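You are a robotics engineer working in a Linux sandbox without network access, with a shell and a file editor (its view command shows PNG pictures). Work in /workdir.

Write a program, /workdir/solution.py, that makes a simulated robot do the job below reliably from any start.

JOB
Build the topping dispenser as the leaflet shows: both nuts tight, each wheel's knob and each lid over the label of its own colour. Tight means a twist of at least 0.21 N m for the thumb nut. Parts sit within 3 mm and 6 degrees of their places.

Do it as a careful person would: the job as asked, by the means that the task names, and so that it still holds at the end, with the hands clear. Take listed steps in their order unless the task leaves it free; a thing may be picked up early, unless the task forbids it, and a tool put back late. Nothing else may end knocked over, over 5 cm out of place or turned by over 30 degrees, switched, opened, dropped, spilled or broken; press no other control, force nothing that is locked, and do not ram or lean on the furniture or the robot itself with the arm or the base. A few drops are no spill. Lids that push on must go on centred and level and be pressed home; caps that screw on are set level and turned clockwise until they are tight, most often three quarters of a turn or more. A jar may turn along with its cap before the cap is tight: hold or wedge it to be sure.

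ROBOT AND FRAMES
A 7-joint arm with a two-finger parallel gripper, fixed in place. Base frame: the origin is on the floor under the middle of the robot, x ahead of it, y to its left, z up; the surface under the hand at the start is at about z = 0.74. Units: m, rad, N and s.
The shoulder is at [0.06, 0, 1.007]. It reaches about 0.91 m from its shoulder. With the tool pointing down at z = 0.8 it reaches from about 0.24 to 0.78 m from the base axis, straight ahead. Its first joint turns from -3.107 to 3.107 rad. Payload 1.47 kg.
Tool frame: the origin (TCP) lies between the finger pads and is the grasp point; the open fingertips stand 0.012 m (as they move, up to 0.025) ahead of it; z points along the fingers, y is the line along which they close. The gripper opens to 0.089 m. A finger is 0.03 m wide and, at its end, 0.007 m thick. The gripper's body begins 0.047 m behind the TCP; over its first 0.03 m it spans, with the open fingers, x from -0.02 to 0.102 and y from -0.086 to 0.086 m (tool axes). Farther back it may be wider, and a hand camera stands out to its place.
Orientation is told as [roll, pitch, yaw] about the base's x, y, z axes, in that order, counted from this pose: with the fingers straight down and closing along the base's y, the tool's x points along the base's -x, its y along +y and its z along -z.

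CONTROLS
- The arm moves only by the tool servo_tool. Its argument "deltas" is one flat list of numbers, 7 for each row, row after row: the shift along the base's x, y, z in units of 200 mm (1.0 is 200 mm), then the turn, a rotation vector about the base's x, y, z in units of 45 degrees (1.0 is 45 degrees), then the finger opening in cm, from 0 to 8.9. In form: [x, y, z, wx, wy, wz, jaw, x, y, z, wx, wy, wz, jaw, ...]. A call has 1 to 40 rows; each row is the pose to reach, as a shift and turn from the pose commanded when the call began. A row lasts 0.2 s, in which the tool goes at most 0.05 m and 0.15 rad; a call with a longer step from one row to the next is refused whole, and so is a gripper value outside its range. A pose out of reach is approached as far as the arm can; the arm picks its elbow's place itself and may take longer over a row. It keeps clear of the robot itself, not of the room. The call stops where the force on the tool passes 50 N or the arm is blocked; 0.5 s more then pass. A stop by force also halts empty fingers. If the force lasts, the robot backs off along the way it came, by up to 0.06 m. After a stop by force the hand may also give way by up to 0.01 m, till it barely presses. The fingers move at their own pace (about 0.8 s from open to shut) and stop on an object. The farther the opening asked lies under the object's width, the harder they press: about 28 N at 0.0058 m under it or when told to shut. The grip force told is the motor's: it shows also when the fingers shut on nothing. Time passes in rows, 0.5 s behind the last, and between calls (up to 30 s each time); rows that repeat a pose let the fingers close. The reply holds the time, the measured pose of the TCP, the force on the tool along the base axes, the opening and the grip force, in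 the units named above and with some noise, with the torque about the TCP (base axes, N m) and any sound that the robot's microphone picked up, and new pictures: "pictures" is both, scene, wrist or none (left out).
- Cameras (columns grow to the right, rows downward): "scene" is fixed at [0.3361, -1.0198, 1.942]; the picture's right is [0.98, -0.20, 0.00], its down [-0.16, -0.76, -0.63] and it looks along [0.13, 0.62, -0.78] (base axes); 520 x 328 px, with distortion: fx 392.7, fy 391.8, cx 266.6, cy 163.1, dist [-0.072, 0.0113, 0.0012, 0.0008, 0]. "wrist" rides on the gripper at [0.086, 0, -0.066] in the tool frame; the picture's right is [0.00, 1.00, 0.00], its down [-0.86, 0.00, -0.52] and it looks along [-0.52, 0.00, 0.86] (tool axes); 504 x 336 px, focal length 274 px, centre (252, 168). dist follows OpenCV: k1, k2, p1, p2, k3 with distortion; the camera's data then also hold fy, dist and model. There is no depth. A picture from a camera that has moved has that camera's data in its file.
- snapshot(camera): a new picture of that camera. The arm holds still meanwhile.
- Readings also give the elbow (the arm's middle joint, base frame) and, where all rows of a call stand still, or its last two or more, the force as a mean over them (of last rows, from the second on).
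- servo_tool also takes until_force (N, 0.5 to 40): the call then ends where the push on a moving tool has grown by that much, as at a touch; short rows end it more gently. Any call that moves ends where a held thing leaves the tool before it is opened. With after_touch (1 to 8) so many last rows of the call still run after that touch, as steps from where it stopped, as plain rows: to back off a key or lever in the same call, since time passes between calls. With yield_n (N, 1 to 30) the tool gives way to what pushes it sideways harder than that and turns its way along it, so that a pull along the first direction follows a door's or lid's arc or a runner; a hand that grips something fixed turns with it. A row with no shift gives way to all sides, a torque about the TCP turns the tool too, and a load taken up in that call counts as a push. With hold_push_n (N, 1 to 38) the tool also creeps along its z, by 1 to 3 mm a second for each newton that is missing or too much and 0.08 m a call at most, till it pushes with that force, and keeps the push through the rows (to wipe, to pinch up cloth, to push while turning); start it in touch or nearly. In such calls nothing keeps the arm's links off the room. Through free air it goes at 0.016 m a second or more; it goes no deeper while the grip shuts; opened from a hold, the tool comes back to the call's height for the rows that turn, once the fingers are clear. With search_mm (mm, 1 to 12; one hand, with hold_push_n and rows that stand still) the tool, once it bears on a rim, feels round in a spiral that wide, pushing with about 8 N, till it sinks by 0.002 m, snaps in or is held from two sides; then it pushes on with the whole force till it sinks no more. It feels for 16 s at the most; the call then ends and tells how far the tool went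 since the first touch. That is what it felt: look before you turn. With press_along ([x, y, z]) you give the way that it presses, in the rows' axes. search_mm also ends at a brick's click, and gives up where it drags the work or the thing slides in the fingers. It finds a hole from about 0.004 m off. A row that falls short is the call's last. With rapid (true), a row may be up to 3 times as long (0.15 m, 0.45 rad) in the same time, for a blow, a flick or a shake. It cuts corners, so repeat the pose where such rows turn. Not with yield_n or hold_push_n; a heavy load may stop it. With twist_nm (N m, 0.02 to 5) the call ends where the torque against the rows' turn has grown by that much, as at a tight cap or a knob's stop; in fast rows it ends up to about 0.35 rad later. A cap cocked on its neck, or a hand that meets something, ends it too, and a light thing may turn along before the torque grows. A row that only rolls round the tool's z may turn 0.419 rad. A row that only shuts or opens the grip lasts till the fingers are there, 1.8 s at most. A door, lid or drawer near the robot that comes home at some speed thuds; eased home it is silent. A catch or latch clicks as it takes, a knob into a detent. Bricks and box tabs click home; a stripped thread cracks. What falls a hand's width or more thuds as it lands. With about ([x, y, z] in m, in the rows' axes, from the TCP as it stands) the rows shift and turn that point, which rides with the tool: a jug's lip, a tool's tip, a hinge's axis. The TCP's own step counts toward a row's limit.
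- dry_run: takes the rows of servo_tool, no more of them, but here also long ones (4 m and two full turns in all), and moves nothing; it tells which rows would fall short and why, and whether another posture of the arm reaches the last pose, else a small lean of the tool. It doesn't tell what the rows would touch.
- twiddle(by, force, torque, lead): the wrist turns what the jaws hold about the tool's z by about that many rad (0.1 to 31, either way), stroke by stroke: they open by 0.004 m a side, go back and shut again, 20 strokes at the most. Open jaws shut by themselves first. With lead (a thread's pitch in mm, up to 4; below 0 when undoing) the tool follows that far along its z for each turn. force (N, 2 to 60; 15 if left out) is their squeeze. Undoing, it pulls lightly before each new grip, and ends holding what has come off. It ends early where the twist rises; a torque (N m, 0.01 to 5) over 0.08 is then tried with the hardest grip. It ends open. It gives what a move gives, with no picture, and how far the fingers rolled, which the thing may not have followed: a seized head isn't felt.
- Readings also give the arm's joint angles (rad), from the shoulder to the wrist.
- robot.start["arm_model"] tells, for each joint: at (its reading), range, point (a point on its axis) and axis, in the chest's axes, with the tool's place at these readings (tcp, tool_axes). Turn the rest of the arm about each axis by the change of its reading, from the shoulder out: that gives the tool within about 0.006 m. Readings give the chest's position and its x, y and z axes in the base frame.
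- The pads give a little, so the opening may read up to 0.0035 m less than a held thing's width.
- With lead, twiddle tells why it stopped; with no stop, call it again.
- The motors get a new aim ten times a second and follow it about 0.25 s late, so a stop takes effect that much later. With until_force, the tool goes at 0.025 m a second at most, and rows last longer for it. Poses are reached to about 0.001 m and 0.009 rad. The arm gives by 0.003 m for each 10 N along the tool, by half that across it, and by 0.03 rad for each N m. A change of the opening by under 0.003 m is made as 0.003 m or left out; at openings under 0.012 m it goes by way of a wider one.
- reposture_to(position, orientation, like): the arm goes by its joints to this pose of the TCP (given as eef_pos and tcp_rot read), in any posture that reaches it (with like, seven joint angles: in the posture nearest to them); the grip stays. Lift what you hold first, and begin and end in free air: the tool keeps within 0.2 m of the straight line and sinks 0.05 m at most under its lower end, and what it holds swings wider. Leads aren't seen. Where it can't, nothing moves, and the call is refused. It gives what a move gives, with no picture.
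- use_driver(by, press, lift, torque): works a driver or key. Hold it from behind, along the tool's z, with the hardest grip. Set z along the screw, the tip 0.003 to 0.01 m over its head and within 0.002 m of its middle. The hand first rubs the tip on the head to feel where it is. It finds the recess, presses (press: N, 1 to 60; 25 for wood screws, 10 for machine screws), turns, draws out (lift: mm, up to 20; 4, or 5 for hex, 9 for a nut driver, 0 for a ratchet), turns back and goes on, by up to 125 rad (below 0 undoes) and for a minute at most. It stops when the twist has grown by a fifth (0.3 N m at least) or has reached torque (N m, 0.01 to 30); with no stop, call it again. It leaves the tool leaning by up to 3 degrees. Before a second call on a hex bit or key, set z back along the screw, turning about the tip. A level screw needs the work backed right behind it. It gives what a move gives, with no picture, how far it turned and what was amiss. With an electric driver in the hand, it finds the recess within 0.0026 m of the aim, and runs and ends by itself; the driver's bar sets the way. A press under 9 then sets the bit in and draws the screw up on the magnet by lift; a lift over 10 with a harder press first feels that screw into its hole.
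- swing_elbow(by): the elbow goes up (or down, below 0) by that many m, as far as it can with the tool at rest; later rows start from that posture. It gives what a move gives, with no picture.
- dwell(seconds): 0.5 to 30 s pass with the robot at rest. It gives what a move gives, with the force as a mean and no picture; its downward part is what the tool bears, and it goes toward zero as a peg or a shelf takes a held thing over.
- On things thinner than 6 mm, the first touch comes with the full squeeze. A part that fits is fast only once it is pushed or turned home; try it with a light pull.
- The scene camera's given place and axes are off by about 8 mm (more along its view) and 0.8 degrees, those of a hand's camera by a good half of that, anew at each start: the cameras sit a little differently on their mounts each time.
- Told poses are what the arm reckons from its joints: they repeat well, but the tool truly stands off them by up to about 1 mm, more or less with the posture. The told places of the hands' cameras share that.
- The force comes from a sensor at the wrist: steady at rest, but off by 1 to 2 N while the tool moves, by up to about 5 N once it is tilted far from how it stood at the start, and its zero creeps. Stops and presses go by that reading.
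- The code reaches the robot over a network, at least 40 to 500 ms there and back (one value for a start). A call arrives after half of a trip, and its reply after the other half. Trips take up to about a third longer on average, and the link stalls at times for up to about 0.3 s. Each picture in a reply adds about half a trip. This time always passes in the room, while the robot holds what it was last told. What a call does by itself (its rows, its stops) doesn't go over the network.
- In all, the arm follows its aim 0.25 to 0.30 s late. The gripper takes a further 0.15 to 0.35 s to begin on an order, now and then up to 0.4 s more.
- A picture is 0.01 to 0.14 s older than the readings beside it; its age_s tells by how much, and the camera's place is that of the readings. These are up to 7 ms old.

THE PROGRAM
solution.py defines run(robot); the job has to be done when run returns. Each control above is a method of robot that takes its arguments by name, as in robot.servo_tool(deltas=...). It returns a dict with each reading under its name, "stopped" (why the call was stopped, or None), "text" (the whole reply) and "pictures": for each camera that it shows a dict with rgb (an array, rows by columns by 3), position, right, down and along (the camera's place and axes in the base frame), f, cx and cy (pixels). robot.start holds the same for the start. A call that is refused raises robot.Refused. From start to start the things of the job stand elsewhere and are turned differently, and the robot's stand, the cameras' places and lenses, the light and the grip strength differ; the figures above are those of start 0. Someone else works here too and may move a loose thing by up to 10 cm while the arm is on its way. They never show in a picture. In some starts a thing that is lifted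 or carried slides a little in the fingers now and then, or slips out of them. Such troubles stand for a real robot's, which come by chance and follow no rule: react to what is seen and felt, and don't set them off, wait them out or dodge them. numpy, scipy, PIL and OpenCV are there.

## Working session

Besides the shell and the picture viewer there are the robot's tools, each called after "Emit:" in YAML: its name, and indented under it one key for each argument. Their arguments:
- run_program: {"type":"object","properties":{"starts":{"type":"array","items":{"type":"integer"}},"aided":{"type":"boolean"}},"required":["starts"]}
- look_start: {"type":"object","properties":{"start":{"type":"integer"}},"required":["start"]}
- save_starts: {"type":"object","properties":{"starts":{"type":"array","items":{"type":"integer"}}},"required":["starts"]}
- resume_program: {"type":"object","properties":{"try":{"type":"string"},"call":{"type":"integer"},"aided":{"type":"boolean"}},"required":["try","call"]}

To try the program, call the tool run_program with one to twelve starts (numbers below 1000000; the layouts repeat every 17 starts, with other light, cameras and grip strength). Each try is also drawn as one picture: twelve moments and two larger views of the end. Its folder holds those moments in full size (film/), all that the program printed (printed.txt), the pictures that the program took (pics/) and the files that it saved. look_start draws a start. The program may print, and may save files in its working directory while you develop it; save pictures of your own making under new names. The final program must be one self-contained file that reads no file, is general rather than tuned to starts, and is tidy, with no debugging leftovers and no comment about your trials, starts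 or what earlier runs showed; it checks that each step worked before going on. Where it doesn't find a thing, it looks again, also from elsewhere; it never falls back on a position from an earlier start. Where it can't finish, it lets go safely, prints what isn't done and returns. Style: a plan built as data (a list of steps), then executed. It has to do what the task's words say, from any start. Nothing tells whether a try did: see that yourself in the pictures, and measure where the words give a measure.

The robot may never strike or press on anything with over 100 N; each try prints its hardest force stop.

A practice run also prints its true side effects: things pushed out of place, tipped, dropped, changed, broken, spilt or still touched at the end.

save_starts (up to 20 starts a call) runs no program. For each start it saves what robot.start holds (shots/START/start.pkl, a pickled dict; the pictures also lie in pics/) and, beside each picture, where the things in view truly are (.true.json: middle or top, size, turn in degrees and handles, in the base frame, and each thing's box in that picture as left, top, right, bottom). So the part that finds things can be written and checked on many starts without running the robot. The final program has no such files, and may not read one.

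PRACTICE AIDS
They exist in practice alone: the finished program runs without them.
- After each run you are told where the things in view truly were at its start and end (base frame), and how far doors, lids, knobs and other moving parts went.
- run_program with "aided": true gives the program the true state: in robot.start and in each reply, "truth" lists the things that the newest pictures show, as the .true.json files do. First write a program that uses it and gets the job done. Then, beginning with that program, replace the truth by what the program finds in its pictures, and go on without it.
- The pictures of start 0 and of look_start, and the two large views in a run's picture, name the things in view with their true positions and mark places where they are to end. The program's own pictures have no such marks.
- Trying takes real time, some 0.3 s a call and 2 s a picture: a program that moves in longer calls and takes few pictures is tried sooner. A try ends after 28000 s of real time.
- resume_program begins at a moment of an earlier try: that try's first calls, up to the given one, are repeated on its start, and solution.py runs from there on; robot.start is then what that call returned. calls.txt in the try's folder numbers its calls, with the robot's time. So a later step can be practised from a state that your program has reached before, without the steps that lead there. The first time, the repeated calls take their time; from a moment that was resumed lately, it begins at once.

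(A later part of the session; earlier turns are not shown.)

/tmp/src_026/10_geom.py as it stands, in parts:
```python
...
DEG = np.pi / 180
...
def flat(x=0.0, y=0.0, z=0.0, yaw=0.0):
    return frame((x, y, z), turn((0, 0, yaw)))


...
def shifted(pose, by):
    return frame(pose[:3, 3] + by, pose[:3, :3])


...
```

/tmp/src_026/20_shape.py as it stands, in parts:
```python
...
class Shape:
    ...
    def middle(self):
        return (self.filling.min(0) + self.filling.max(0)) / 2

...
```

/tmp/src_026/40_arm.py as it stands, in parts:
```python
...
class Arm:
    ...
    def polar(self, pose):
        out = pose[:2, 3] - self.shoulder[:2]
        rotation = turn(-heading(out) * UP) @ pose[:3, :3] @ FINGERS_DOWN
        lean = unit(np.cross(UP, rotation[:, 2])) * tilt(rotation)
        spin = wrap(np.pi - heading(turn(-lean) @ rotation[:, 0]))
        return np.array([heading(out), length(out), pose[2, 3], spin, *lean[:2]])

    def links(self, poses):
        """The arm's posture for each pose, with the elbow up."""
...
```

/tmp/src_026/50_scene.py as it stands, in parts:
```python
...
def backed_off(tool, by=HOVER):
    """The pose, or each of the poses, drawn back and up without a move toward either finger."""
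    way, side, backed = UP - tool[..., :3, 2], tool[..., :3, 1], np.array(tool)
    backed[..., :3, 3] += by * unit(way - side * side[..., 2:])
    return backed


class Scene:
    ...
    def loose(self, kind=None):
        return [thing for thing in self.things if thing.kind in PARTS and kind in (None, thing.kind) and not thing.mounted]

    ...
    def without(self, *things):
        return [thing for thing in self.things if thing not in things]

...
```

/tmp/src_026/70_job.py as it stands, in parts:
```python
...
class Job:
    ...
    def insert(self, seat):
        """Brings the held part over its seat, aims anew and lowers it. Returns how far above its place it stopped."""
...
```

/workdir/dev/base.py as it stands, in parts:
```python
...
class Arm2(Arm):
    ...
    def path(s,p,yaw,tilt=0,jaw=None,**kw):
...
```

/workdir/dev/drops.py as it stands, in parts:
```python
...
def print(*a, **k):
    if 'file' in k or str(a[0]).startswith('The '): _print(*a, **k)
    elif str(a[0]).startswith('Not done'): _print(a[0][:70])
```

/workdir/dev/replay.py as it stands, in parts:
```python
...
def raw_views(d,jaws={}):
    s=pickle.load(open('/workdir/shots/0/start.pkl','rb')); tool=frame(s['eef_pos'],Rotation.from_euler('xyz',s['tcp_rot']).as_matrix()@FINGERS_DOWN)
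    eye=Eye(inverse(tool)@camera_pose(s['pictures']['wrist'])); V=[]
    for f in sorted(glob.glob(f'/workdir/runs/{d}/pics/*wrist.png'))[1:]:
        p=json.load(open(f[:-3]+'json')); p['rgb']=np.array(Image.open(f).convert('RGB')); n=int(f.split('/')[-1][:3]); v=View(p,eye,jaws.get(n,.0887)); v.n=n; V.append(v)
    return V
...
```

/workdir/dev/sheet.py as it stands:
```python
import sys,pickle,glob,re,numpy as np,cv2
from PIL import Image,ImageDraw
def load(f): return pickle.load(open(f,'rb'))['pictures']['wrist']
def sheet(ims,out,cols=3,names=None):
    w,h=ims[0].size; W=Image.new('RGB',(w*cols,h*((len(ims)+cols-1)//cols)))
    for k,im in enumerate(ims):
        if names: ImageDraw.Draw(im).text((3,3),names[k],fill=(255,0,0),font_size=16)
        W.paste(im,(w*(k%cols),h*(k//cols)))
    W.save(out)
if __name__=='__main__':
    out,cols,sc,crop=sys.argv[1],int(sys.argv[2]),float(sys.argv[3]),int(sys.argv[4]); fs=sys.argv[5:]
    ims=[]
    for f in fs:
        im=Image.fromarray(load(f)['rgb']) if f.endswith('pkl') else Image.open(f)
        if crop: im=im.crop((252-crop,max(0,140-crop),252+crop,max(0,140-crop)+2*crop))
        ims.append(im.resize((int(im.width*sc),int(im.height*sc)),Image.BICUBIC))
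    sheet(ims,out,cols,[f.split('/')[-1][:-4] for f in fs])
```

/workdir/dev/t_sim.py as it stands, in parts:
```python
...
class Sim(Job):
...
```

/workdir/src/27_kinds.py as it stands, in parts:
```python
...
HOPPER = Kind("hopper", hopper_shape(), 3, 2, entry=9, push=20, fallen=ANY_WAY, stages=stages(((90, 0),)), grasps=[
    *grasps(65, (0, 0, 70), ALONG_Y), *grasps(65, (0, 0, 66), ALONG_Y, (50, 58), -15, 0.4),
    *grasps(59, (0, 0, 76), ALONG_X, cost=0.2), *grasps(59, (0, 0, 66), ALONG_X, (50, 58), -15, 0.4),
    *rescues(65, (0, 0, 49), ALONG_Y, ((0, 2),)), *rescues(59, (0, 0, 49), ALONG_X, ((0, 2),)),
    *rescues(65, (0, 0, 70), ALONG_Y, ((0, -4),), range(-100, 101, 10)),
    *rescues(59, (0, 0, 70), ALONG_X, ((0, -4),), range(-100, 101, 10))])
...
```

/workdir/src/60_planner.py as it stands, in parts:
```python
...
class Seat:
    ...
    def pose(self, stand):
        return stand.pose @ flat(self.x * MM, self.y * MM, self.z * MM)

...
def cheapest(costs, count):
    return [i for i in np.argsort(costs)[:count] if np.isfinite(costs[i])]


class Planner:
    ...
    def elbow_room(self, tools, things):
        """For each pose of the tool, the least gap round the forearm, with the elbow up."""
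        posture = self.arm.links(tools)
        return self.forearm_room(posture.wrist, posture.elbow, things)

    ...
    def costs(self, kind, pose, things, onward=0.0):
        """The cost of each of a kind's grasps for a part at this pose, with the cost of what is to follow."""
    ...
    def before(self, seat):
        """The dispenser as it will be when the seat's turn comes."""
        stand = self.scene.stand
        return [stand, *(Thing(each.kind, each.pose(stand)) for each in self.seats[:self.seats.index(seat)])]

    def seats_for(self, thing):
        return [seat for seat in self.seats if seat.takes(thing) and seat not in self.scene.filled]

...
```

View /workdir/runs/030_start628/film/09_1298s.png

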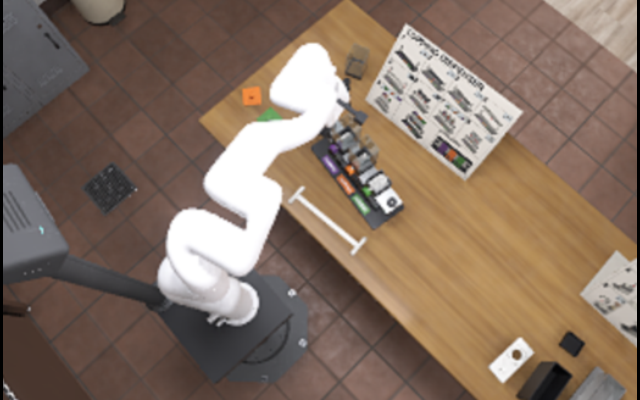

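```bash
cd /workdir && cat dev/t_sim.py && cat dev/all_sim.sh && cat dev/t_rum.py | head -30 && grep -h "pick hopper\|PARK" runs/026_start407/note.txt runs/023_start322/note.txt; ls runs | tr '\n' ' ' | sed 's/_start/:/g'
```

```text
"""kinematic dry run of the job logic with perfect perception: python dev/t_sim.py 1 4 10 | RUN"""
import sys; sys.path.insert(0,'/workdir/dev')
from t_ik import *
from types import SimpleNamespace as NS
FORE=float(__import__("os").environ.get("FORE",.105))
KINDS={k.name:k for k in PARTS+(STAND,LEAFLET,REST)}
def scene_from_state(st,sc):
    sc.things=[Thing(KINDS[a],b,c,d) for a,b,c,d in st['things']]; sc.stand=sc.things[0]
    for k,v in st['attrs'].items(): setattr(sc,k,v)
    low,size=st['chart']; sc.chart=Chart([],low,low+1,sc.table); sc.chart.size=size; sc.bare=np.unpackbits(st['bare'])[:size.prod()].reshape(size[::-1])>0
    sc.area=np.unpackbits(st['area'])[:size.prod()].reshape(size[::-1])>0 if 'area' in st else sc.chart.hull(np.vstack([t.points for t in sc.things if t.kind is not LEAFLET]))
def scene_from_truth(i,s):
    for t in truth(i):
        k=[k for k in PARTS+(STAND,) if t['name'].endswith(k.name)][0]
        st={'purple':-80,'orange':0,'green':80}.get(t['name'].split()[0])
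        s.things.append(Thing(k,flat(*t['centre'][:2],.752 if k is BRIDGE else .74,t['yaw']*DEG),st,mounted=k is STAND))
        if k is STAND: s.stand=s.things[-1]
    s.chart=Chart([],(0,-.8),(1.2,.8),.74); s.area=s.chart.hull(np.vstack([t.points for t in s.things]))
    s.bare=s.area&~s.covered([s.stand])&~s.covered(s.loose(BRIDGE),REST_OVERHANG)
    rng=np.random.default_rng(i)
    while s.missing():
        k=s.missing()[0]; t=Thing(k,flat(rng.uniform(.33,.76),rng.uniform(-.5,.5),.74),s.lacking(k)[0])
        if t.gap(s.things)>.02: s.things.append(t)
class Sim(Job):
    def __init__(s,i):
        if str(i).isdigit(): start=pickle.load(open(f'/workdir/shots/{i}/start.pkl','rb'))
        else: L=load_log(i); start=L[0]['reply']
        Job.__init__(s,NS(start=start),BASE_SEATS+BRIDGE_SEATS+UPPER_SEATS); s.out=[]; s.rows=0; s.track=[]; s.worst=(1,''); s.reach=0; s.carries=[]
        scene_from_truth(int(i),s.scene) if str(i).isdigit() else scene_from_state([l for l in L if l['name']=='state'][0],s.scene)
        s.all=list(s.scene.things); s.rest0=s.scene.loose(BRIDGE)[0].pose; a=s.arm; C=Chain(start); s.q=np.array(start['joint angles']); s.fore=[]; s.unw=0
        def call(control,aim=None,**k):
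            if control=='reposture_to': aim=frame(k['position'],Rotation.from_euler('xyz',k['orientation']).as_matrix()@FINGERS_DOWN)
            if control=='reposture_to':
                s.q=np.array(k['like']); s.unw+=1
                for p in straight(C.fk(s.q)[0],aim,.03): s.q=C.track(s.q,p)
            if control=='twiddle': return 'torque'
            if control=='servo_tool':
                R=np.reshape(k['deltas'],(-1,7)); P=np.array([nudged(a.aim,np.r_[r[:3]*.2,r[3:6]*45*DEG],a.aim[:3,3]) for r in R]); s.rows+=len(R)+4
                po=a.links(P); s.reach=max(s.reach,po.stretch.max()); sp=np.unwrap(np.r_[a.reply['joint angles'][6],po.spin])
                E=[]; sp=[]
                for p in P: s.q=C.track(s.q,p); E.append(C.fk(s.q)[2][[5,3]]); sp.append(s.q[6])
                sp=np.array(sp); E=np.array(E); seg=E[:,:1]+np.linspace(0,1,9)[:,None]*(E[:,1:]-E[:,:1]); g=np.min([(t.distance(seg)-np.array([0,.005,.01,.02,.025,.03,.03,.03,.03])).min(1) for t in s.scene.things if t.mounted or t.kind is LEAFLET],0); w=g.argmin()
                if g[w]<FORE and len(P)>3 and length(po.elbow[w]-E[w,1])>.07: s.out.append(f'FORE {g[w]*1000:.0f} {w+1}/{len(P)} lean{180-tilt(P[w])/DEG:.0f} side{a.polar(P[w])[4]/DEG:.0f} dev{length(po.elbow[0]-E[0,1])*1000:.0f}>{length(po.elbow[w]-E[w,1])*1000:.0f} {s.held and s.held.kind.name}')
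                if np.abs(sp).max()>3.05: s.out.append(f'SPIN {sp[::4].round(1)} {s.held and s.held.kind.name} {[f.name for f in __import__("traceback").extract_stack()][3:-4]}')
                if s.going:
                    load=carry(s.in_hand,s.held.kind.shape.filling) if s.held else ()
                    Q=[q for x,y in itertools.pairwise([a.aim,*P]) for q in straight(x,y,.008)]
                    g=s.planner.gaps(Q,s.scene.without(s.held),load); g0=min(g[0],g[-1])
                    if g.min()<min(g0-.002,.008): s.out.append(f'CLOSE {g.min()*1000:.0f} {s.held and s.held.kind.name}')
                    if s.held: s.carries.append((s.held.kind.name,np.array([a.aim,*P])@s.in_hand))
            a.aim=a.pose=aim; a.opening=s.grasp.width if s.held else max(a.jaw,s.w) if a.jaw<s.w-.005 else a.jaw
            po=a.links(aim[None]); a.reply={'stopped':None,'joint angles':list(s.q),'elbow':C.fk(s.q)[2][3]}
        a.call=call; a.look=lambda:None; s.w=0; s.going=False
        s.scene.fit=lambda t,*x,**k:(t.pose,1.); s.scene.follow_dispenser=lambda v:1.; s.scene.gone=lambda *x:False
    def go(s,g): s.going=True; Job.go(s,g); s.going=False
    def find_rest(s):
        s.look_at(s.rest0[:3,3],.3,((110,10),(0,10),(-110,10))); t=Thing(REST,flat(*s.rest0[:2,3],s.scene.table,heading(s.rest0[:,0]))); s.scene.things.append(t); s.all.append(t)
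    def check_grip(s,v): s.held.pose=s.arm.pose@s.in_hand; return True
    def pick(s,t,g): s.w=g.width; Job.pick(s,t,g); s.w=0
    def search(s,p):
        for t in s.all:
            if t not in s.scene.things:
                if s.last.grasp is None: t.pose=s.last.places[0]
                elif t.kind is LID and tilt(t.pose)<1.2: t.pose=flat(*t.middle[:2],s.scene.table,.3)
                s.scene.things.append(t)
    def rearrange(s,sh):
        s.last=sh; r=lambda p:length((p[:3,3]-s.arm.shoulder)[:2])
        s.out.append(f"{'park' if sh.grasp else 'DRAG'} {sh.thing.kind.name} r{r(sh.thing.pose):.2f}>{r(sh.places[0]):.2f} lean{180-tilt(sh.tool)/DEG:.0f}"+(f' tilt {tilt(sh.thing.pose)/DEG:.0f}>{tilt(sh.places[0])/DEG:.0f}' if tilt(sh.thing.pose)>.3 else '')+(' early' if not s.seat else ''))
        Job.rearrange(s,sh)
if __name__=='__main__':
    for i in sys.argv[1:]:
        j=Sim(i); j.straighten_up(); t0=time.time()
        for title,action,*args in PLAN[3:-1]:
            try: getattr(j,action.__name__)(*args)
            except Trouble as e: j.out.append(f'TROUBLE {title}: {e}'); break
        print(i,f'u{j.unw} cpu {time.time()-t0:.0f} move {j.rows*.2:.0f}s reach {j.reach:.3f}',' | '.join(j.out),flush=True)
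#!/bin/bash
cd /workdir; export OMP_NUM_THREADS=1
python dev/t_sim.py 018_start20{5,6,7,8,9} 018_start21{1,3,5,6} > /tmp/a.txt 2>&1 &
python dev/t_sim.py 018_start217 017_start{127,129,133,134,136,142} 014_start118 > /tmp/b.txt 2>&1; wait
cat /tmp/a.txt /tmp/b.txt | python -c "
import sys,re
for l in sys.stdin:
    h,_,r=l.strip().partition('reach '); o=[x.strip() for x in r[6:].split('|')]; e=[x for x in o if x and not x.startswith('park')]
    if e or not r: print(h[:13] if r else l[:200],len(o)-len(e),' | '.join(e)[:400])"
import sys; sys.path.insert(0,'/workdir/dev')
from lib import *
KINDS={k.name:k for k in PARTS+(STAND,LEAFLET,REST)}
def scene_from(L,eye,n):
    st=[l for l in L if l['name']=='state' and l['n']<=n][-1]; sc=Scene(); eye.error=st['error']
    sc.things=[Thing(KINDS[a],b,c,d) for a,b,c,d in st['things']]; sc.stand=sc.things[0]
    for k,v in st['attrs'].items(): setattr(sc,k,v)
    low,size=st['chart']; sc.chart=Chart([],low,low+1,sc.table); sc.chart.size=size; sc.bare=np.unpackbits(st['bare'])[:size.prod()].reshape(size[::-1])>0
    return sc
def say(G): return ' | '.join(f'{s:.2f} {np.round(t.middle*1000)} t{tilt(t.pose)/DEG:.0f}' for s,t in G)
def distinct(G,n=3):
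    out=[]
    for s,t in G:
        if all(length(t.middle-u.middle)>.003 or abs(tilt(t.pose)-tilt(u.pose))>.1 for _,u in out): out.append((s,t))
    return out[:n]
if __name__=='__main__':
    ims=[]
    L,eye,V=log_views('010_start15'); sc=scene_from(L,eye,262); p=np.array([.6385,.0164,.8])
    sc.things.remove(min(sc.loose(HOPPER),key=lambda t:length(t.middle-p))); W=[v for v in V if 262<v.n<=281]
    t0=time.time(); G=sc.rummage(HOPPER,W,p,.2,(0,.008,.016)); print(round(time.time()-t0),say(distinct(G)))
    ims.append(draw(sc.best_views(G[0][1],W)[1],outlines([G[0][1]])))
    for d,ns in (('011_start6',(170,178,187,196,214)),('011_start26',(218,227))):
        L,eye,V=log_views(d); eye.error=[l for l in L if l['name']=='fit'][-1]['error']
        lines=open(f'runs/{d}/note.txt').read().split('\n'); n0=[int(l[1:l.index(']')]) for l in lines if 'SWEEP' in l][0]
        S=[v for v in V if v.n>n0][:12]; sc=Scene(); sc.table=float(lines[0].split('(')[1].split(')')[0].split(',')[2])/1000
        X=[(n,eval(l[l.index('{'):])) for n in ns for l in lines if l.startswith(f'[{n}] CLOSE')]
        if d=='011_start6': X.append((214,dict(name='thumb nut',centre=[.59,-.015,.75],tilt=180)))
        for n,x in X:
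            k=[k for k in PARTS if x['name'].endswith(k.name)][0]; c=np.array(x['centre']); print(x['name'],c,x['tilt'])
            t0=time.time(); G=sc.rummage(k,sc.best_views(Thing(k,frame(c)),S,8),c,.03,(0,.008,.016)); print('  far',round(time.time()-t0),say(distinct(G)))
[82]  PARK hopper (855.2,333.0,740.1) yaw 113.3 tilt 0.0 to (728.2,-131.7,740.1) yaw 100.0 tilt 0.0
[82]  pick hopper (855.2,333.0,740.1) yaw 113.3 tilt 0.0 cost 0.2 w 0.059000000000000004 polar [ 0.397  0.856  0.842 -0.01   0.007 -0.698]
[251]  pick hopper (728.9,-131.8,740.1) yaw 100.2 tilt 0.0 cost 0.0 w 0.065 polar [-0.194  0.682  0.83   1.199  0.     0.   ]
[267]  pick hopper (690.9,330.3,740.1) yaw 44.2 tilt 0.0 cost 0.0 w 0.065 polar [ 0.483  0.712  0.83  -0.288 -0.    -0.   ]
[283]  pick hopper (631.3,426.1,740.1) yaw 91.1 tilt 0.0 cost 0.0 w 0.065 polar [ 0.641  0.713  0.83  -0.949  0.    -0.   ]
[118]  PARK hopper (856.4,332.7,740.4) yaw 113.0 tilt 0.0 to (727.6,-131.1,740.4) yaw 100.0 tilt 0.0
[118]  pick hopper (856.4,332.7,740.4) yaw 113.0 tilt 0.0 cost 0.2 w 0.059000000000000004 polar [ 0.396  0.857  0.842 -0.006  0.004 -0.698]
[279]  pick hopper (727.7,-131.4,740.4) yaw 100.2 tilt 0.0 cost 0.0 w 0.065 polar [-0.195  0.68   0.83   1.199  0.     0.   ]
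[295]  pick hopper (691.6,330.6,740.4) yaw 43.9 tilt 0.0 cost 0.0 w 0.065 polar [ 0.482  0.713  0.83  -0.283 -0.    -0.   ]
[311]  PARK hopper (631.9,426.5,740.4) yaw 91.1 tilt 0.0 to (527.6,-331.1,740.4) yaw -40.0 tilt 0.0
[311]  pick hopper (631.9,426.5,740.4) yaw 91.1 tilt 0.0 cost 0.0 w 0.065 polar [ 0.639  0.712  0.833 -0.951  0.213 -0.152]
[322]  pick hopper (528.1,-330.9,740.4) yaw -40.1 tilt 0.0 cost 0.0 w 0.065 polar [-0.616  0.573  0.83   0.085  0.     0.   ]
002:1 003:0 004:0 005:0 006:0 007:0 008:0 008:10 008:13 008:5 009:0 009:15 010:15 010:2 010:3 011:26 011:6 012:1 012:10 012:15 012:4 013:12 013:14 013:15 013:7 013:9 014:102 014:104 014:105 014:107 014:108 014:109 014:110 014:111 014:113 014:114 014:115 014:118 015:105 015:107 015:113 015:120 015:121 015:123 015:127 015:129 015:133 015:134 015:136 015:139 016:105 016:107 016:121 017:107 017:113 017:120 017:123 017:127 017:129 017:133 017:134 017:136 017:142 018:205 018:206 018:207 018:208 018:209 018:211 018:213 018:215 018:216 018:217 019:208 020:208 021:205 022:205 023:307 023:309 023:310 023:312 023:313 023:315 023:316 023:317 023:318 023:319 023:320 023:322 024:313 025:313 026:400 026:401 026:402 026:403 026:404 026:405 026:406 026:407 026:408 026:409 026:410 026:411 027:514 027:515 027:516 027:517 027:518 027:520 027:522 027:523 027:525 027:526 027:529 027:530 028:514 028:520 029:514 030:612 030:613 030:615 030:616 030:618 030:621 030:622 030:623 030:626 030:628 
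```

```bash
cd /workdir && cat > dev/t_628.py <<'EOF'
import sys; sys.path.insert(0,'/workdir/dev')
from t_sim import *
import json
j=Sim('026_start407'); sc=j.scene; pl=j.planner
h=max(sc.loose(HOPPER),key=lambda t:t.middle[0])
things=sc.without(*sc.loose())+pl.before(pl.seats_for(h)[-1])
from replay import raw_views
V={v.n:v for v in raw_views('030_start628') if v.n in (396,582)}
T=V[396].tool; print(j.arm.polar(T))
for back in (0,-.02,-.04,-.07):
    P=backed_off(T,back)[None]; po=j.arm.links(P)
    print(back,P[0,:3,3].round(3),'room',pl.elbow_room(P,things),po.wrist.round(3),po.elbow.round(3),po.stretch, [(t.kind.name,round(pl.elbow_room(P,[t])[0],3)) for t in things if pl.elbow_room(P,[t])[0]<.05])
tools=h.pose@np.array([g.tool for g in HOPPER.grasps]); c=pl.costs(HOPPER,h.pose,[sc.stand])
for i in cheapest(c,20): print(round(c[i],2),j.arm.polar(tools[i]).round(2),pl.elbow_room(tools[i][None],things).round(3))
EOF
OMP_NUM_THREADS=1 python dev/t_628.py; sed -n 1,146p src/27_kinds.py
```

```text
[ 0.397  0.812  0.918 -0.016  0.003 -0.909]
0 [0.809 0.314 0.918] room [0.075] [[0.638 0.301 1.111]] [[0.331 0.141 1.056]] [0.66] []
-0.02 [0.817 0.317 0.9  ] room [0.06] [[0.661 0.292 1.104]] [[0.348 0.14  1.053]] [0.675] []
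-0.04 [0.825 0.321 0.882] room [0.049] [[0.667 0.297 1.085]] [[0.354 0.143 1.045]] [0.68] [('hopper', np.float64(0.049))]
-0.07 [0.837 0.326 0.855] room [0.045] [[0.623 0.317 0.999]] [[0.318 0.145 1.032]] [0.646] [('hopper', np.float64(0.045))]
1.29 [ 0.4   0.86  0.84 -0.01  0.01 -0.7 ] [-0.018]
1.91 [ 0.4   0.85  0.83 -0.01  0.01 -0.7 ] [-0.02]
2.33 [ 0.4   0.85  0.8  -0.01  0.01 -0.7 ] [-0.024]
@lru_cache
def hand_spheres(opening):
    """Spheres that wrap the fingers, the gripper and the camera: rows of x, y, z and radius in the tool's frame."""
    half, tip = opening / MM / 2, fingertip(opening) / MM
    spheres = [(0, 0, -z, r) for z, r in ((100, 45), (135, 48), (175, 62), (225, 56), (270, 58))]
    spheres += [(88, 0, -72, 27), (62, 0, -102, 21), (42, 0, -68, 21)]
    for side in (-1, 1):
        spheres += [(0, side * (half / 2 + 22), -88, 25), (0, side * 22, -67, 22), (0, side * (half / 2 + 44), -66, 21)]
        for back, r, count in ((3.5, 3.5, 4), (11, 4, 4), (19, 4.5, 4), (27, 6, 3), (36, 8, 3), (47, 13, 2), (60, 21, 1)):
            spheres += [(x, side * (half + r), tip - back, r) for x in np.linspace(-1, 1, count) * max(15 - r, 0)]
    return np.array(spheres) * MM


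@dataclass(eq=False)
class Grasp:
    """The tool's pose in a part's frame. Parts are mounted with upright grasps; leaning ones reach farther."""
    tool: np.ndarray
    width: float
    upright: bool
    cost: float


ALONG_Y, ALONG_X, ALL_ROUND = (0, 180), (90, 270), range(0, 360, 15)
LEANS = (15, 28, 40, 50, 58, -15, -28)


def grasps(width, point, headings, leans=(0, *LEANS), toward_camera=0, cost=0.0):
    """Grasps whose fingers reach down to the point. At heading 0 they close along y, with the camera toward -x."""
    found = []
    for angle, lean in itertools.product(np.multiply(headings, DEG), np.multiply(leans, DEG)):
        upright = turn(angle * UP) @ FINGERS_DOWN
        rotation = upright @ turn(lean * LEFT)
        touch = np.array([-11 * MM * np.clip(lean / (45 * DEG), -1, 1), 0, fingertip(width * MM)])
        dip = (15 * MM - abs(touch[0])) * abs(np.sin(lean))
        position = (point + toward_camera * upright[:, 0]) * MM + dip * UP - rotation @ touch
        found.append(Grasp(frame(position, rotation), width * MM, lean == 0, cost))
    return found


def off_centre(width, z, offsets, leans=(0, *LEANS)):
    """Grasps across a long part, so far to either side of its middle."""
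    return [grasp for offset in offsets for side in (-1, 1)
            for grasp in grasps(width, (side * offset, 0, z), ALONG_Y, leans, cost=0.6 + offset / 50)]


def overturned(upright, height):
    """The same grasps for a part of this height that lies upside down."""
    flip = frame(height * MM * UP, turn(np.pi * AHEAD))
    return [Grasp(flip @ grasp.tool, grasp.width, False, 0.8) for grasp in upright]


def rescues(width, point, headings, reaches=((0, 4),), leans=range(-170, 181, 10)):
    """Grasps from all round the point, for a part that has fallen over; it lies so far aside and behind the fingertips."""
    found = []
    for angle, lean, (aside, behind) in itertools.product(headings, leans, reaches):
        rotation = turn(angle * DEG * UP) @ FINGERS_DOWN @ turn(lean * DEG * LEFT)
        touch = aside * MM, 0, fingertip(width * MM) - behind * MM
        found.append(Grasp(frame(np.multiply(point, MM) - rotation @ touch, rotation), width * MM, False,
                           0.8 + 0.02 * (abs(aside) - behind)))
    return found


def attitudes(tilts, headings=(0,)):
    """Upright, and tipped by each of the tilts toward each of the headings."""
    return [np.eye(3)] + [turn(by * DEG * AHEAD) @ turn(angle * DEG * UP) for by in tilts for angle in headings]


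def stages(tilts_and_heights, headings=(0, 90)):
    return [(attitudes((by,), headings)[1:], height * MM) for by, height in tilts_and_heights]


ASKEW = attitudes((6, 13, 22), (0, 60, 90, 120)) + attitudes((34, 48), (0, 25, 155))[1:]
ANY_WAY = attitudes((18, 35, 50, 64, 78, 90, 106, 125, 145, 163), range(0, 180, 30)) + attitudes((180,))[1:]


@dataclass(eq=False)
class Kind:
    """A sort of thing.

    entry: how far it slides into its seat; drop: how far above the seat it is let go (mm); push: how hard it is
    pressed home (N); laid: how it lies at first; fallen: how it may lie after a fall; stages: in which attitudes
    and how high it may be let go on the way to standing upright again.
    """
    name: str
    shape: Shape
    count: int = 1
    symmetry: int = 1
    grasps: list = ()
    entry: float = 0
    push: float = 0
    drop: float = 0
    laid: tuple = (frame(),)
    fallen: list = ()
    stages: list = ()

    @property
    def long(self):
        return self.shape.filling[:, 0].max() > 0.1

    def lying(self, attitude, height=0.0):
        """The pose in this attitude with the middle over the origin and the lowest point at the height."""
        middle = attitude @ self.shape.middle
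        return frame((*-middle[:2], height - (self.shape.filling @ attitude[2]).min()), attitude)


STAND = Kind("stand", stand_shape())
LEAFLET = Kind("leaflet", leaflet_shape(), laid=(frame(5 * MM * UP, turn(60 * DEG * AHEAD)),))
REST = Kind("rest", rest_shape(), 1, 2)
HAND = Kind("hand", Shape().bulk(140, 170, -250, 25, x=35))
TRAY = Kind("crumb tray", tray_shape(), 1, 2, entry=6, push=8, fallen=ASKEW, grasps=[
    *grasps(58, (0, 0, 7.5), ALONG_Y, (0,)), *grasps(58, (0, 0, 4.5), ALONG_Y, LEANS),
    *off_centre(58, 7.5, (25, 60, 100), (0,)), *off_centre(58, 4.5, (25, 60, 100), LEANS)])
GRATE = Kind("grate", grate_shape(), 1, 2, entry=4, push=6, drop=9, fallen=ASKEW, grasps=[
    *grasps(51, (0, 0, 6), ALONG_Y, (0,)), *grasps(51, (0, 0, 3), ALONG_Y, LEANS),
    *grasps(51, (0, 0, 11), ALONG_Y, (0,), cost=1), *off_centre(51, 6, (40, 75), (0,)), *off_centre(51, 3, (40, 100))])
BRIDGE = Kind("bridge plate", bridge_shape(), 1, 2, entry=22, push=8, laid=(flat(z=12 * MM), frame()), fallen=ASKEW, grasps=[
    *grasps(58, (0, 0, -6), ALONG_Y, (0,)), *grasps(58, (0, 0, -1), ALONG_Y, (0,), cost=0.4),
    *grasps(58, (0, 0, 2), ALONG_Y, cost=0.6), *off_centre(58, 2, (35, 70), (0,)),
    *grasps(43, (-40, 0, 2), ALONG_X, (0,), cost=1), *grasps(43, (40, 0, 2), ALONG_X, (0,), cost=1)])
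NUT = Kind("thumb nut", nut_shape(), 2, 24, entry=8, push=6, drop=6.3, fallen=attitudes((20, 35, 60, 90, 120, 150, 180)),
           stages=stages(((5, 6), (20, 8), (90, 2), (90, 6), (85, 10)), range(0, 360, 30)), grasps=[
    *grasps(30, (0, 0, 3), ALL_ROUND), *grasps(30, (0, 0, 8), ALL_ROUND, (0, 15, 28, 40), cost=1),
    *overturned(grasps(30, (0, 0, 4), ALL_ROUND), 16),
    *rescues(30, (0, 0, 10), ALL_ROUND, ((0, 3),), (-90, -60, -45, -30, 30, 45, 60, 90))])
CHUTE = Kind("chute", chute_shape(), 3, 2, entry=22, push=12, fallen=ANY_WAY, stages=stages(((90, 0),)), grasps=[
    *grasps(52, (0, 0, 36), ALONG_X), *grasps(52, (0, 0, 46), ALONG_X, (0,), cost=0.4),
    *grasps(58, (0, 0, 34), ALONG_Y), *grasps(58, (0, 0, 46), ALONG_Y, (0,), cost=0.5),
    *rescues(52, (0, 0, 39), ALONG_X), *rescues(58, (0, 0, 39), ALONG_Y)])
WHEEL = Kind("paddle wheel", wheel_shape(), 3, 1, entry=31, fallen=attitudes((-90, -60, -35, -15, 15, 35, 60, 90)), grasps=[
    *grasps(26, (0, -39, 3.5), ALONG_X, (0,)), *grasps(26, (0, -39, 9), ALONG_X, (0,), cost=0.8),
    *grasps(26, (0, -36, 4), ALONG_X, LEANS),
    *grasps(38, (0, 14, 6), ALONG_X, cost=0.8), *grasps(38, (0, 27, 8), ALONG_X, LEANS, cost=1.2),
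    *rescues(26, (0, -35, 17), ALONG_X, ((0, 7),), range(-80, 81, 20))])
HOPPER = Kind("hopper", hopper_shape(), 3, 2, entry=9, push=20, fallen=ANY_WAY, stages=stages(((90, 0),)), grasps=[
    *grasps(65, (0, 0, 70), ALONG_Y), *grasps(65, (0, 0, 66), ALONG_Y, (50, 58), -15, 0.4),
    *grasps(59, (0, 0, 76), ALONG_X, cost=0.2), *grasps(59, (0, 0, 66), ALONG_X, (50, 58), -15, 0.4),
    *rescues(65, (0, 0, 49), ALONG_Y, ((0, 2),)), *rescues(59, (0, 0, 49), ALONG_X, ((0, 2),)),
    *rescues(65, (0, 0, 70), ALONG_Y, ((0, -4),), range(-100, 101, 10)),
    *rescues(59, (0, 0, 70), ALONG_X, ((0, -4),), range(-100, 101, 10))])
LID = Kind("lid", lid_shape(), 3, 2, entry=7, push=20, fallen=ANY_WAY,
           stages=stages(((25, 3), (45, 3), (60, 3), (45, 15), (60, 15), (60, 28), (140, 2))), grasps=[
    *grasps(20, (0, 0, 12.5), ALL_ROUND),
    *rescues(65, (0, 0, 9), ALONG_Y, ((0, 3), (-8, 3))), *rescues(59, (0, 0, 9), ALONG_X, ((0, 3), (-8, 3)))])
PARTS = (BRIDGE, GRATE, TRAY, HOPPER, CHUTE, LID, WHEEL, NUT)
```

```bash
cd /workdir && cat dev/sub.py && cat > dev/t_628.py <<'EOF'
import sys; sys.path.insert(0,'/workdir/dev')
from t_sim import *
j=Sim('026_start407'); sc=j.scene; pl=j.planner
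h=max(sc.loose(HOPPER),key=lambda t:t.middle[0])
things=sc.without(*sc.loose())+pl.before(pl.seats_for(h)[-1])
p0=h.pose
for dx,dyaw in itertools.product((-.001,0,.001),(-.6,-.3,0,.3,.6)):
    h.pose=shifted(p0,(dx,0,0))@flat(yaw=dyaw*DEG)
    tools=h.pose@np.array([g.tool for g in HOPPER.grasps]); c=pl.costs(HOPPER,h.pose,things)
    for i in cheapest(c,2):
        po=j.arm.links(tools[i][None])
        print(dx,dyaw,round(c[i],2),j.arm.polar(tools[i]).round(2),pl.elbow_room(tools[i][None],things).round(3),po.wrist.round(3),po.bend.round(2),po.spin.round(2))
EOF
OMP_NUM_THREADS=1 python dev/t_628.py
```

```text
def sub(f,a,b):
    f='/workdir/src/'+[x for x in __import__('os').listdir('/workdir/src') if x.startswith(str(f))][0] if isinstance(f,int) else f
    s=open(f).read(); assert s.count(a)==1,(f,a,s.count(a)); open(f,'w').write(s.replace(a,b))
def block(n,start,end,new):
    f='/workdir/src/'+[x for x in __import__('os').listdir('/workdir/src') if x.startswith(str(n))][0]; s=open(f).read(); a=s.index(start); b=s.index(end,a+1); open(f,'w').write(s[:a]+new+s[b:])
-0.001 0 1.82 [ 0.4   0.84  0.83 -0.01  0.01 -0.87] [0.026] [[0.607 0.29  0.953]] [0.16] [-0.88]
-0.001 0.3 1.84 [ 0.4   0.84  0.83 -0.02  0.01 -0.87] [0.03] [[0.61  0.297 0.959]] [0.2] [-1.02]
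-0.001 0.6 1.93 [ 0.4   0.84  0.83 -0.02  0.02 -0.87] [0.032] [[0.612 0.3   0.964]] [0.22] [-1.11]
-0.001 0.6 2.81 [ 0.4   0.84  0.83 -0.02  0.02 -0.87] [0.023] [[0.612 0.289 0.948]] [0.16] [-0.88]
0 0.3 1.86 [ 0.4   0.84  0.83 -0.02  0.01 -0.87] [0.027] [[0.609 0.292 0.955]] [0.17] [-0.94]
0 0.3 2.87 [ 0.4   0.84  0.83 -0.02  0.01 -0.87] [0.02] [[0.611 0.285 0.944]] [0.15] [-0.79]
0 0.6 1.88 [ 0.4   0.84  0.83 -0.02  0.02 -0.87] [0.029] [[0.611 0.296 0.96 ]] [0.2] [-1.03]
0 0.6 2.92 [ 0.4   0.84  0.83 -0.02  0.02 -0.87] [0.022] [[0.612 0.288 0.947]] [0.16] [-0.85]
0.001 0.3 1.91 [ 0.4   0.84  0.83 -0.02  0.01 -0.87] [0.024] [[0.609 0.289 0.953]] [0.16] [-0.88]
0.001 0.3 2.98 [ 0.4   0.84  0.83 -0.02  0.01 -0.87] [0.019] [[0.612 0.285 0.943]] [0.15] [-0.78]
0.001 0.6 1.98 [ 0.4   0.84  0.83 -0.02  0.02 -0.87] [0.027] [[0.611 0.293 0.957]] [0.18] [-0.97]
0.001 0.6 3.03 [ 0.4   0.84  0.83 -0.02  0.02 -0.87] [0.02] [[0.613 0.287 0.946]] [0.16] [-0.83]
```

```bash
cd /workdir && cp -r src /tmp/src_030 && cat dev/t_fall.py dev/t_rand.py | head -70; nproc
```

```text
import sys; sys.path.insert(0,'/workdir/dev')
from t_sim import *
CASES=[(NUT,180,0),(NUT,90,0),(CHUTE,90,0),(CHUTE,90,90),(CHUTE,64,0),(CHUTE,180,0),(HOPPER,90,0),(HOPPER,90,90),(HOPPER,180,0),(LID,180,0),(LID,145,0),(LID,145,90),(WHEEL,90,0)]
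runs=list({int(d.split("start")[1])%17:d.split("/")[-1] for d in sorted(glob.glob("/workdir/runs/01[457]_*"))}.values())
def case(seed):
    rng=np.random.default_rng(seed); k,by,an=CASES[seed%len(CASES)]; j=Sim(runs[rng.integers(len(runs))]); sc=j.scene; seats=j.planner.seats
    seat=[s for s in seats if s.kind is k][-1]
    for s in seats[:seats.index(seat)]:
        t=[t for t in sc.loose() if s.takes(t)][0]; t.pose=s.pose(sc.stand); t.mounted=True; sc.filled[s]=t
    t=[t for t in sc.loose() if seat.takes(t)][0]; p0=t.middle
    while True:
        p=p0+(seat.pose(sc.stand)[:3,3]-p0)*rng.random()+rng.normal(0,.09,3)
        t.pose=flat(*p[:2],sc.table,rng.random()*7)@k.lying(attitudes((by,),(an,))[1]); c=sc.chart.cells(p)
        if t.gap(sc.without(t))>.002 and (sc.area[c[1],c[0]] or carry(inverse(sc.stand.pose),p)[1]>-.15): break
    j.straighten_up(); return j,t,seat,by
if __name__=='__main__':
  for seed in range(*map(int,sys.argv[1:])):
    j,t,seat,by=case(seed); t0=time.time(); where=carry(inverse(j.scene.stand.pose),t.middle)[:2].round(2); r=length((t.middle-j.arm.shoulder)[:2]); rel=wrap(heading(t.pose[:,2])-heading(t.middle-j.arm.shoulder))/DEG
    try: j.set_in(seat); res='ok'
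    except Trouble as e: res='FAIL '+str(e)
    print(seed,t.kind.name,by,where,f'r{r:.2f} top{rel:.0f}',res,f'{time.time()-t0:.0f}s',' | '.join(j.out).replace(t.kind.name+' ',''),flush=True)
"""kinematic dry run on shuffled layouts: python dev/t_rand.py a b"""
import sys; sys.path.insert(0,'/workdir/dev')
from t_sim import *
RUNS={}
for d in sorted(glob.glob('/workdir/runs/01[457]_*')): RUNS[int(d.split('start')[1])%17]=d.split('/')[-1]
def make(seed):
    rng=np.random.default_rng(seed); j=Sim(RUNS[seed%17]); s=j.scene; sh=j.arm.shoulder
    movable=[t for t in s.loose() if t.kind is not BRIDGE]; fixed=s.without(*movable)
    for _ in range(50):
        placed=list(fixed)
        for t in movable:
            for _ in range(3000):
                p=s.stand.pose@flat(rng.uniform(-.48,.54),rng.uniform(-.21,.27),0,rng.uniform(-np.pi,np.pi)); t.pose=p
                c=s.chart.cells(t.points)
                if .22<length((p[:3,3]-sh)[:2])<.87 and s.area[c[:,1],c[:,0]].all() and s.bare[c[:,1],c[:,0]].mean()>.9 and min(t.gap(placed),min(o.gap([t]) for o in placed))>GAP: break
            else: break
            placed.append(t)
        else: return j
GAP=float(sys.argv[3]) if len(sys.argv)>3 else .025
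if __name__=='__main__':
    for i in range(int(sys.argv[1]),int(sys.argv[2])):
        j=make(i)
        if j is None: continue
        j.straighten_up(); t0=time.time()
        for title,action,*args in PLAN[3:-1]:
            try: getattr(j,action.__name__)(*args)
            except Trouble as e: j.out.append(f'TROUBLE {title}: {e}'); break
        print(i,f'cpu {time.time()-t0:.0f}',sum(o.startswith('park') for o in j.out),' | '.join(o for o in j.out if not o.startswith(('park','SPIN [-2.6] None'))),flush=True)
2
```

```bash
cd /workdir && head -20 dev/lib.py; export OMP_NUM_THREADS=1; (timeout 900 python dev/t_fall.py 0 52 > /tmp/fall_before.txt 2>&1 &) ; sleep 5; cat runs/030_start613/printed.txt | cut -c1-150; cat src/35_chart.py
```

```text
import sys,glob,pickle,time,json,re
sys.path.insert(0,'/workdir/dev')
for _f in sorted(glob.glob('/workdir/src/*.py')): exec(compile(open(_f).read(),_f,'exec'))
from PIL import Image
from sheet import sheet
from truth import truth
np.set_printoptions(precision=3,suppress=True,linewidth=200)
def draw(v,items,sc=3,crop=True,others=()):
    im=cv2.resize(v.rgb,None,fx=sc,fy=sc,interpolation=cv2.INTER_CUBIC); pts=[]
    for shape,pose in items:
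        t=Trace(v,shape,inverse(v.pose)@pose,others,2)
        if not len(t.pixels): continue
        off,cl=t.nearest_edges(1.2)
        for p,o,c in zip(t.pixels,off,cl):
            q=((p+.5)*sc-.5); cv2.circle(im,tuple((q*16).astype(int)),18,(0,255,0) if abs(o)<.8 and c>.3 else (255,0,0),-1,cv2.LINE_AA,4)
        pts.append(t.pixels)
    im=Image.fromarray(im)
    if crop and pts:
        P=np.vstack(pts); c=(P.min(0)+P.max(0))/2*sc; h=max(np.ptp(P,axis=0))*sc*.62
        im=im.crop((c[0]-h,c[1]-h,c[0]+h,c[1]+h))
mount the crumb tray: the part slipped out of the fingers
mount the crumb tray: the crumb tray was not between the fingers
mount the crumb tray: the crumb tray was not between the fingers
mount the crumb tray: the crumb tray was not between the fingers
mount the crumb tray: there is no way to take the crumb tray
mount the crumb tray: there is no way to take the crumb tray
mount the crumb tray: there is no way to take the crumb tray
mount the crumb tray: there is no way to take the crumb tray
Not done: mount the crumb tray; mount the grate; bring forward the parts behind the stand; mount the bridge plate; find the bridge plate's empty rest;
# ---------------------------------------------------------------- searching pictures for shapes

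class Chart:
    """A patch of the table from above. Edges of several views agree on the level where they truly lie.

    Edges in the known things are left out.
    """
    CELL = 2.5 * MM
    WAYS = 8

    def __init__(self, views, low, high, table, known=()):
        self.views, self.low, self.table, self.known = views, np.array(low[:2]), table, known
        self.size = np.ceil((np.array(high[:2]) - self.low) / self.CELL).astype(int)
        self.layers = {}

    def places(self, cells):
        return self.low + np.asarray(cells) * self.CELL

    def cells(self, points):
        return np.clip(np.round((points[..., :2] - self.low) / self.CELL), 0, self.size - 1).astype(np.int32)

    def hull(self, points):
        blank = np.zeros(self.size[::-1], np.uint8)
        return cv2.fillConvexPoly(blank, cv2.convexHull(self.cells(points)), 1) > 0

    def warp(self, view, picture, height):
        corners = np.float32([(0, 0), (1, 0), (0, 1)])
        origin, right, down = carry(inverse(view.pose), np.c_[self.places(corners), [self.table + height] * 3])
        lens = np.array([[view.f, 0, view.centre[0]], [0, view.f, view.centre[1]], [0, 0, 1]])
        return cv2.warpPerspective(picture, lens @ np.c_[right - origin, down - origin, origin], tuple(self.size),
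                                   flags=cv2.INTER_LINEAR | cv2.WARP_INVERSE_MAP)

    def bare(self, wood):
        """A map of the cells where some view shows the table's own colour."""
        bare = np.zeros(self.size[::-1], bool)
        for view in self.views:
            ratio = np.log((cv2.blur(view.rgb, (3, 3)) + 5.0) / (wood + 5))
            alike = (np.ptp(ratio, axis=2) < 0.25) & (np.abs(ratio.mean(2)) < 0.35)
            bare |= self.warp(view, alike * view.trust, 0) > 0.3
        return ndimage.binary_closing(bare)

    def layer(self, height):
        """For each direction, a map of how well the views bear out an edge at this height."""
        if height not in self.layers:
            total = np.zeros((self.WAYS, *self.size[::-1]), np.float32)
            weight = np.full(self.size[::-1], 0.2, np.float32)
            for view in self.views:
                trust = self.warp(view, view.trust, height)
                x, y, w, h = cv2.boundingRect(np.uint8(trust > 0))
                if w and view.pose[2, 3] > self.table + height + 0.03:
                    total[:, y:y + h, x:x + w] += self.ridges(view, height, (x, y), (w, h)) * trust[y:y + h, x:x + w]
                    weight += trust
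            for thing in self.known:
                if thing.points[:, 2].min() - 3 * MM < self.table + height < thing.points[:, 2].max() + 3 * MM:
                    rows, columns = np.nonzero(ndimage.binary_dilation(self.hull(thing.points), iterations=2))
                    points = np.c_[self.places(np.c_[columns, rows]), np.full(len(rows), self.table + height)]
                    total[:, rows, columns] *= thing.distance(points) > 3 * MM
            self.layers[height] = total / weight
        return self.layers[height]

    def ridges(self, view, height, corner, size):
        pixels, tangents, clear = view.edges
        ends = [view.on_level(pixels + k * tangents, self.table + height)[:, :2] for k in (-0.3, 0.3)]
        ways = heading((ends[1] - ends[0]).T) / np.pi * self.WAYS
        marks = np.zeros((self.WAYS, *size[::-1]), np.float32)
        for end, rounded in itertools.product(ends, (np.floor(ways), np.ceil(ways))):
            cells = np.round((end - self.low) / self.CELL).astype(int) - corner
            keep = ((cells >= 0) & (cells < size)).all(1)
            worth = clear * np.minimum(2 - 2 * np.abs(ways - rounded), 1)
            np.maximum.at(marks, (rounded[keep].astype(int) % self.WAYS, cells[keep, 1], cells[keep, 0]), worth[keep])
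        lines = [np.minimum(2 * cv2.GaussianBlur(mark, (0, 0), 0.9), 1) for mark in marks]
        return np.array([line - cv2.blur(line, (11, 11)) for line in lines])

    def matches(self, shape, lying, symmetry, count, rises=(0,)):
        """The best poses for the shape with their scores: lying as given or higher by a rise, at any place and turn."""
        eye = carry(inverse(lying), 3 * UP)
        points, tangents, weights = shape.edge_spots(eye)
        seen = ~shape.hides(eye, points, 0.1 * MM) | ~shape.hides(eye, points + 0.6 * MM * unit(eye), 0.1 * MM)
        points, tangents = carry(lying, points), tangents @ lying[:3, :3].T
        chosen = np.flatnonzero(seen & (np.abs(tangents[:, 2]) < 0.75) & (weights >= 0.5))
        chosen = chosen[np.linspace(0, len(chosen) - 1, min(len(chosen), 70)).astype(int)]
        points, ways, weights = points[chosen], heading(tangents[chosen].T), weights[chosen] / weights[chosen].sum()
        radius = np.linalg.norm(points[:, :2], axis=1).max()
        pad, found = int(radius / self.CELL) + 2, []
        yaws = np.linspace(0, 2 * np.pi / symmetry, int(np.ceil(np.pi * radius / self.CELL / symmetry)), endpoint=False)
        for rise in rises:
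            heights = np.round((points[:, 2] + rise) / (2 * MM) + 0.01).astype(int).tolist()
            layers = {h: np.pad(self.layer(h * 2 * MM), ((0, 0), (pad, pad), (pad, pad))) for h in set(heights)}
            (wide, high), (best, best_yaw) = self.size.tolist(), np.zeros((2, *self.size[::-1]), np.float32)
            for yaw in yaws:
                score = np.zeros_like(best)
                cells = np.round(carry(flat(yaw=yaw), points)[:, :2] / self.CELL).astype(int) + pad
                turned = np.round((ways + yaw) / np.pi * self.WAYS).astype(int) % self.WAYS
                for (x, y), way, h, weight in zip(cells.tolist(), turned.tolist(), heights, weights.tolist()):
                    cv2.scaleAdd(layers[h][way, y:y + high, x:x + wide], weight, score, score)
                best_yaw[score > best] = yaw
                best = np.maximum(best, score)
            rows, columns = np.nonzero((best == cv2.dilate(best, np.ones((7, 7)))) & (best > 0.05))
            order = np.argsort(-best[rows, columns])[:count]
            found += [(best[y, x], flat(*self.places((x, y)), self.table + rise, best_yaw[y, x]) @ lying)
                      for y, x in zip(rows[order], columns[order])]
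        return found
```

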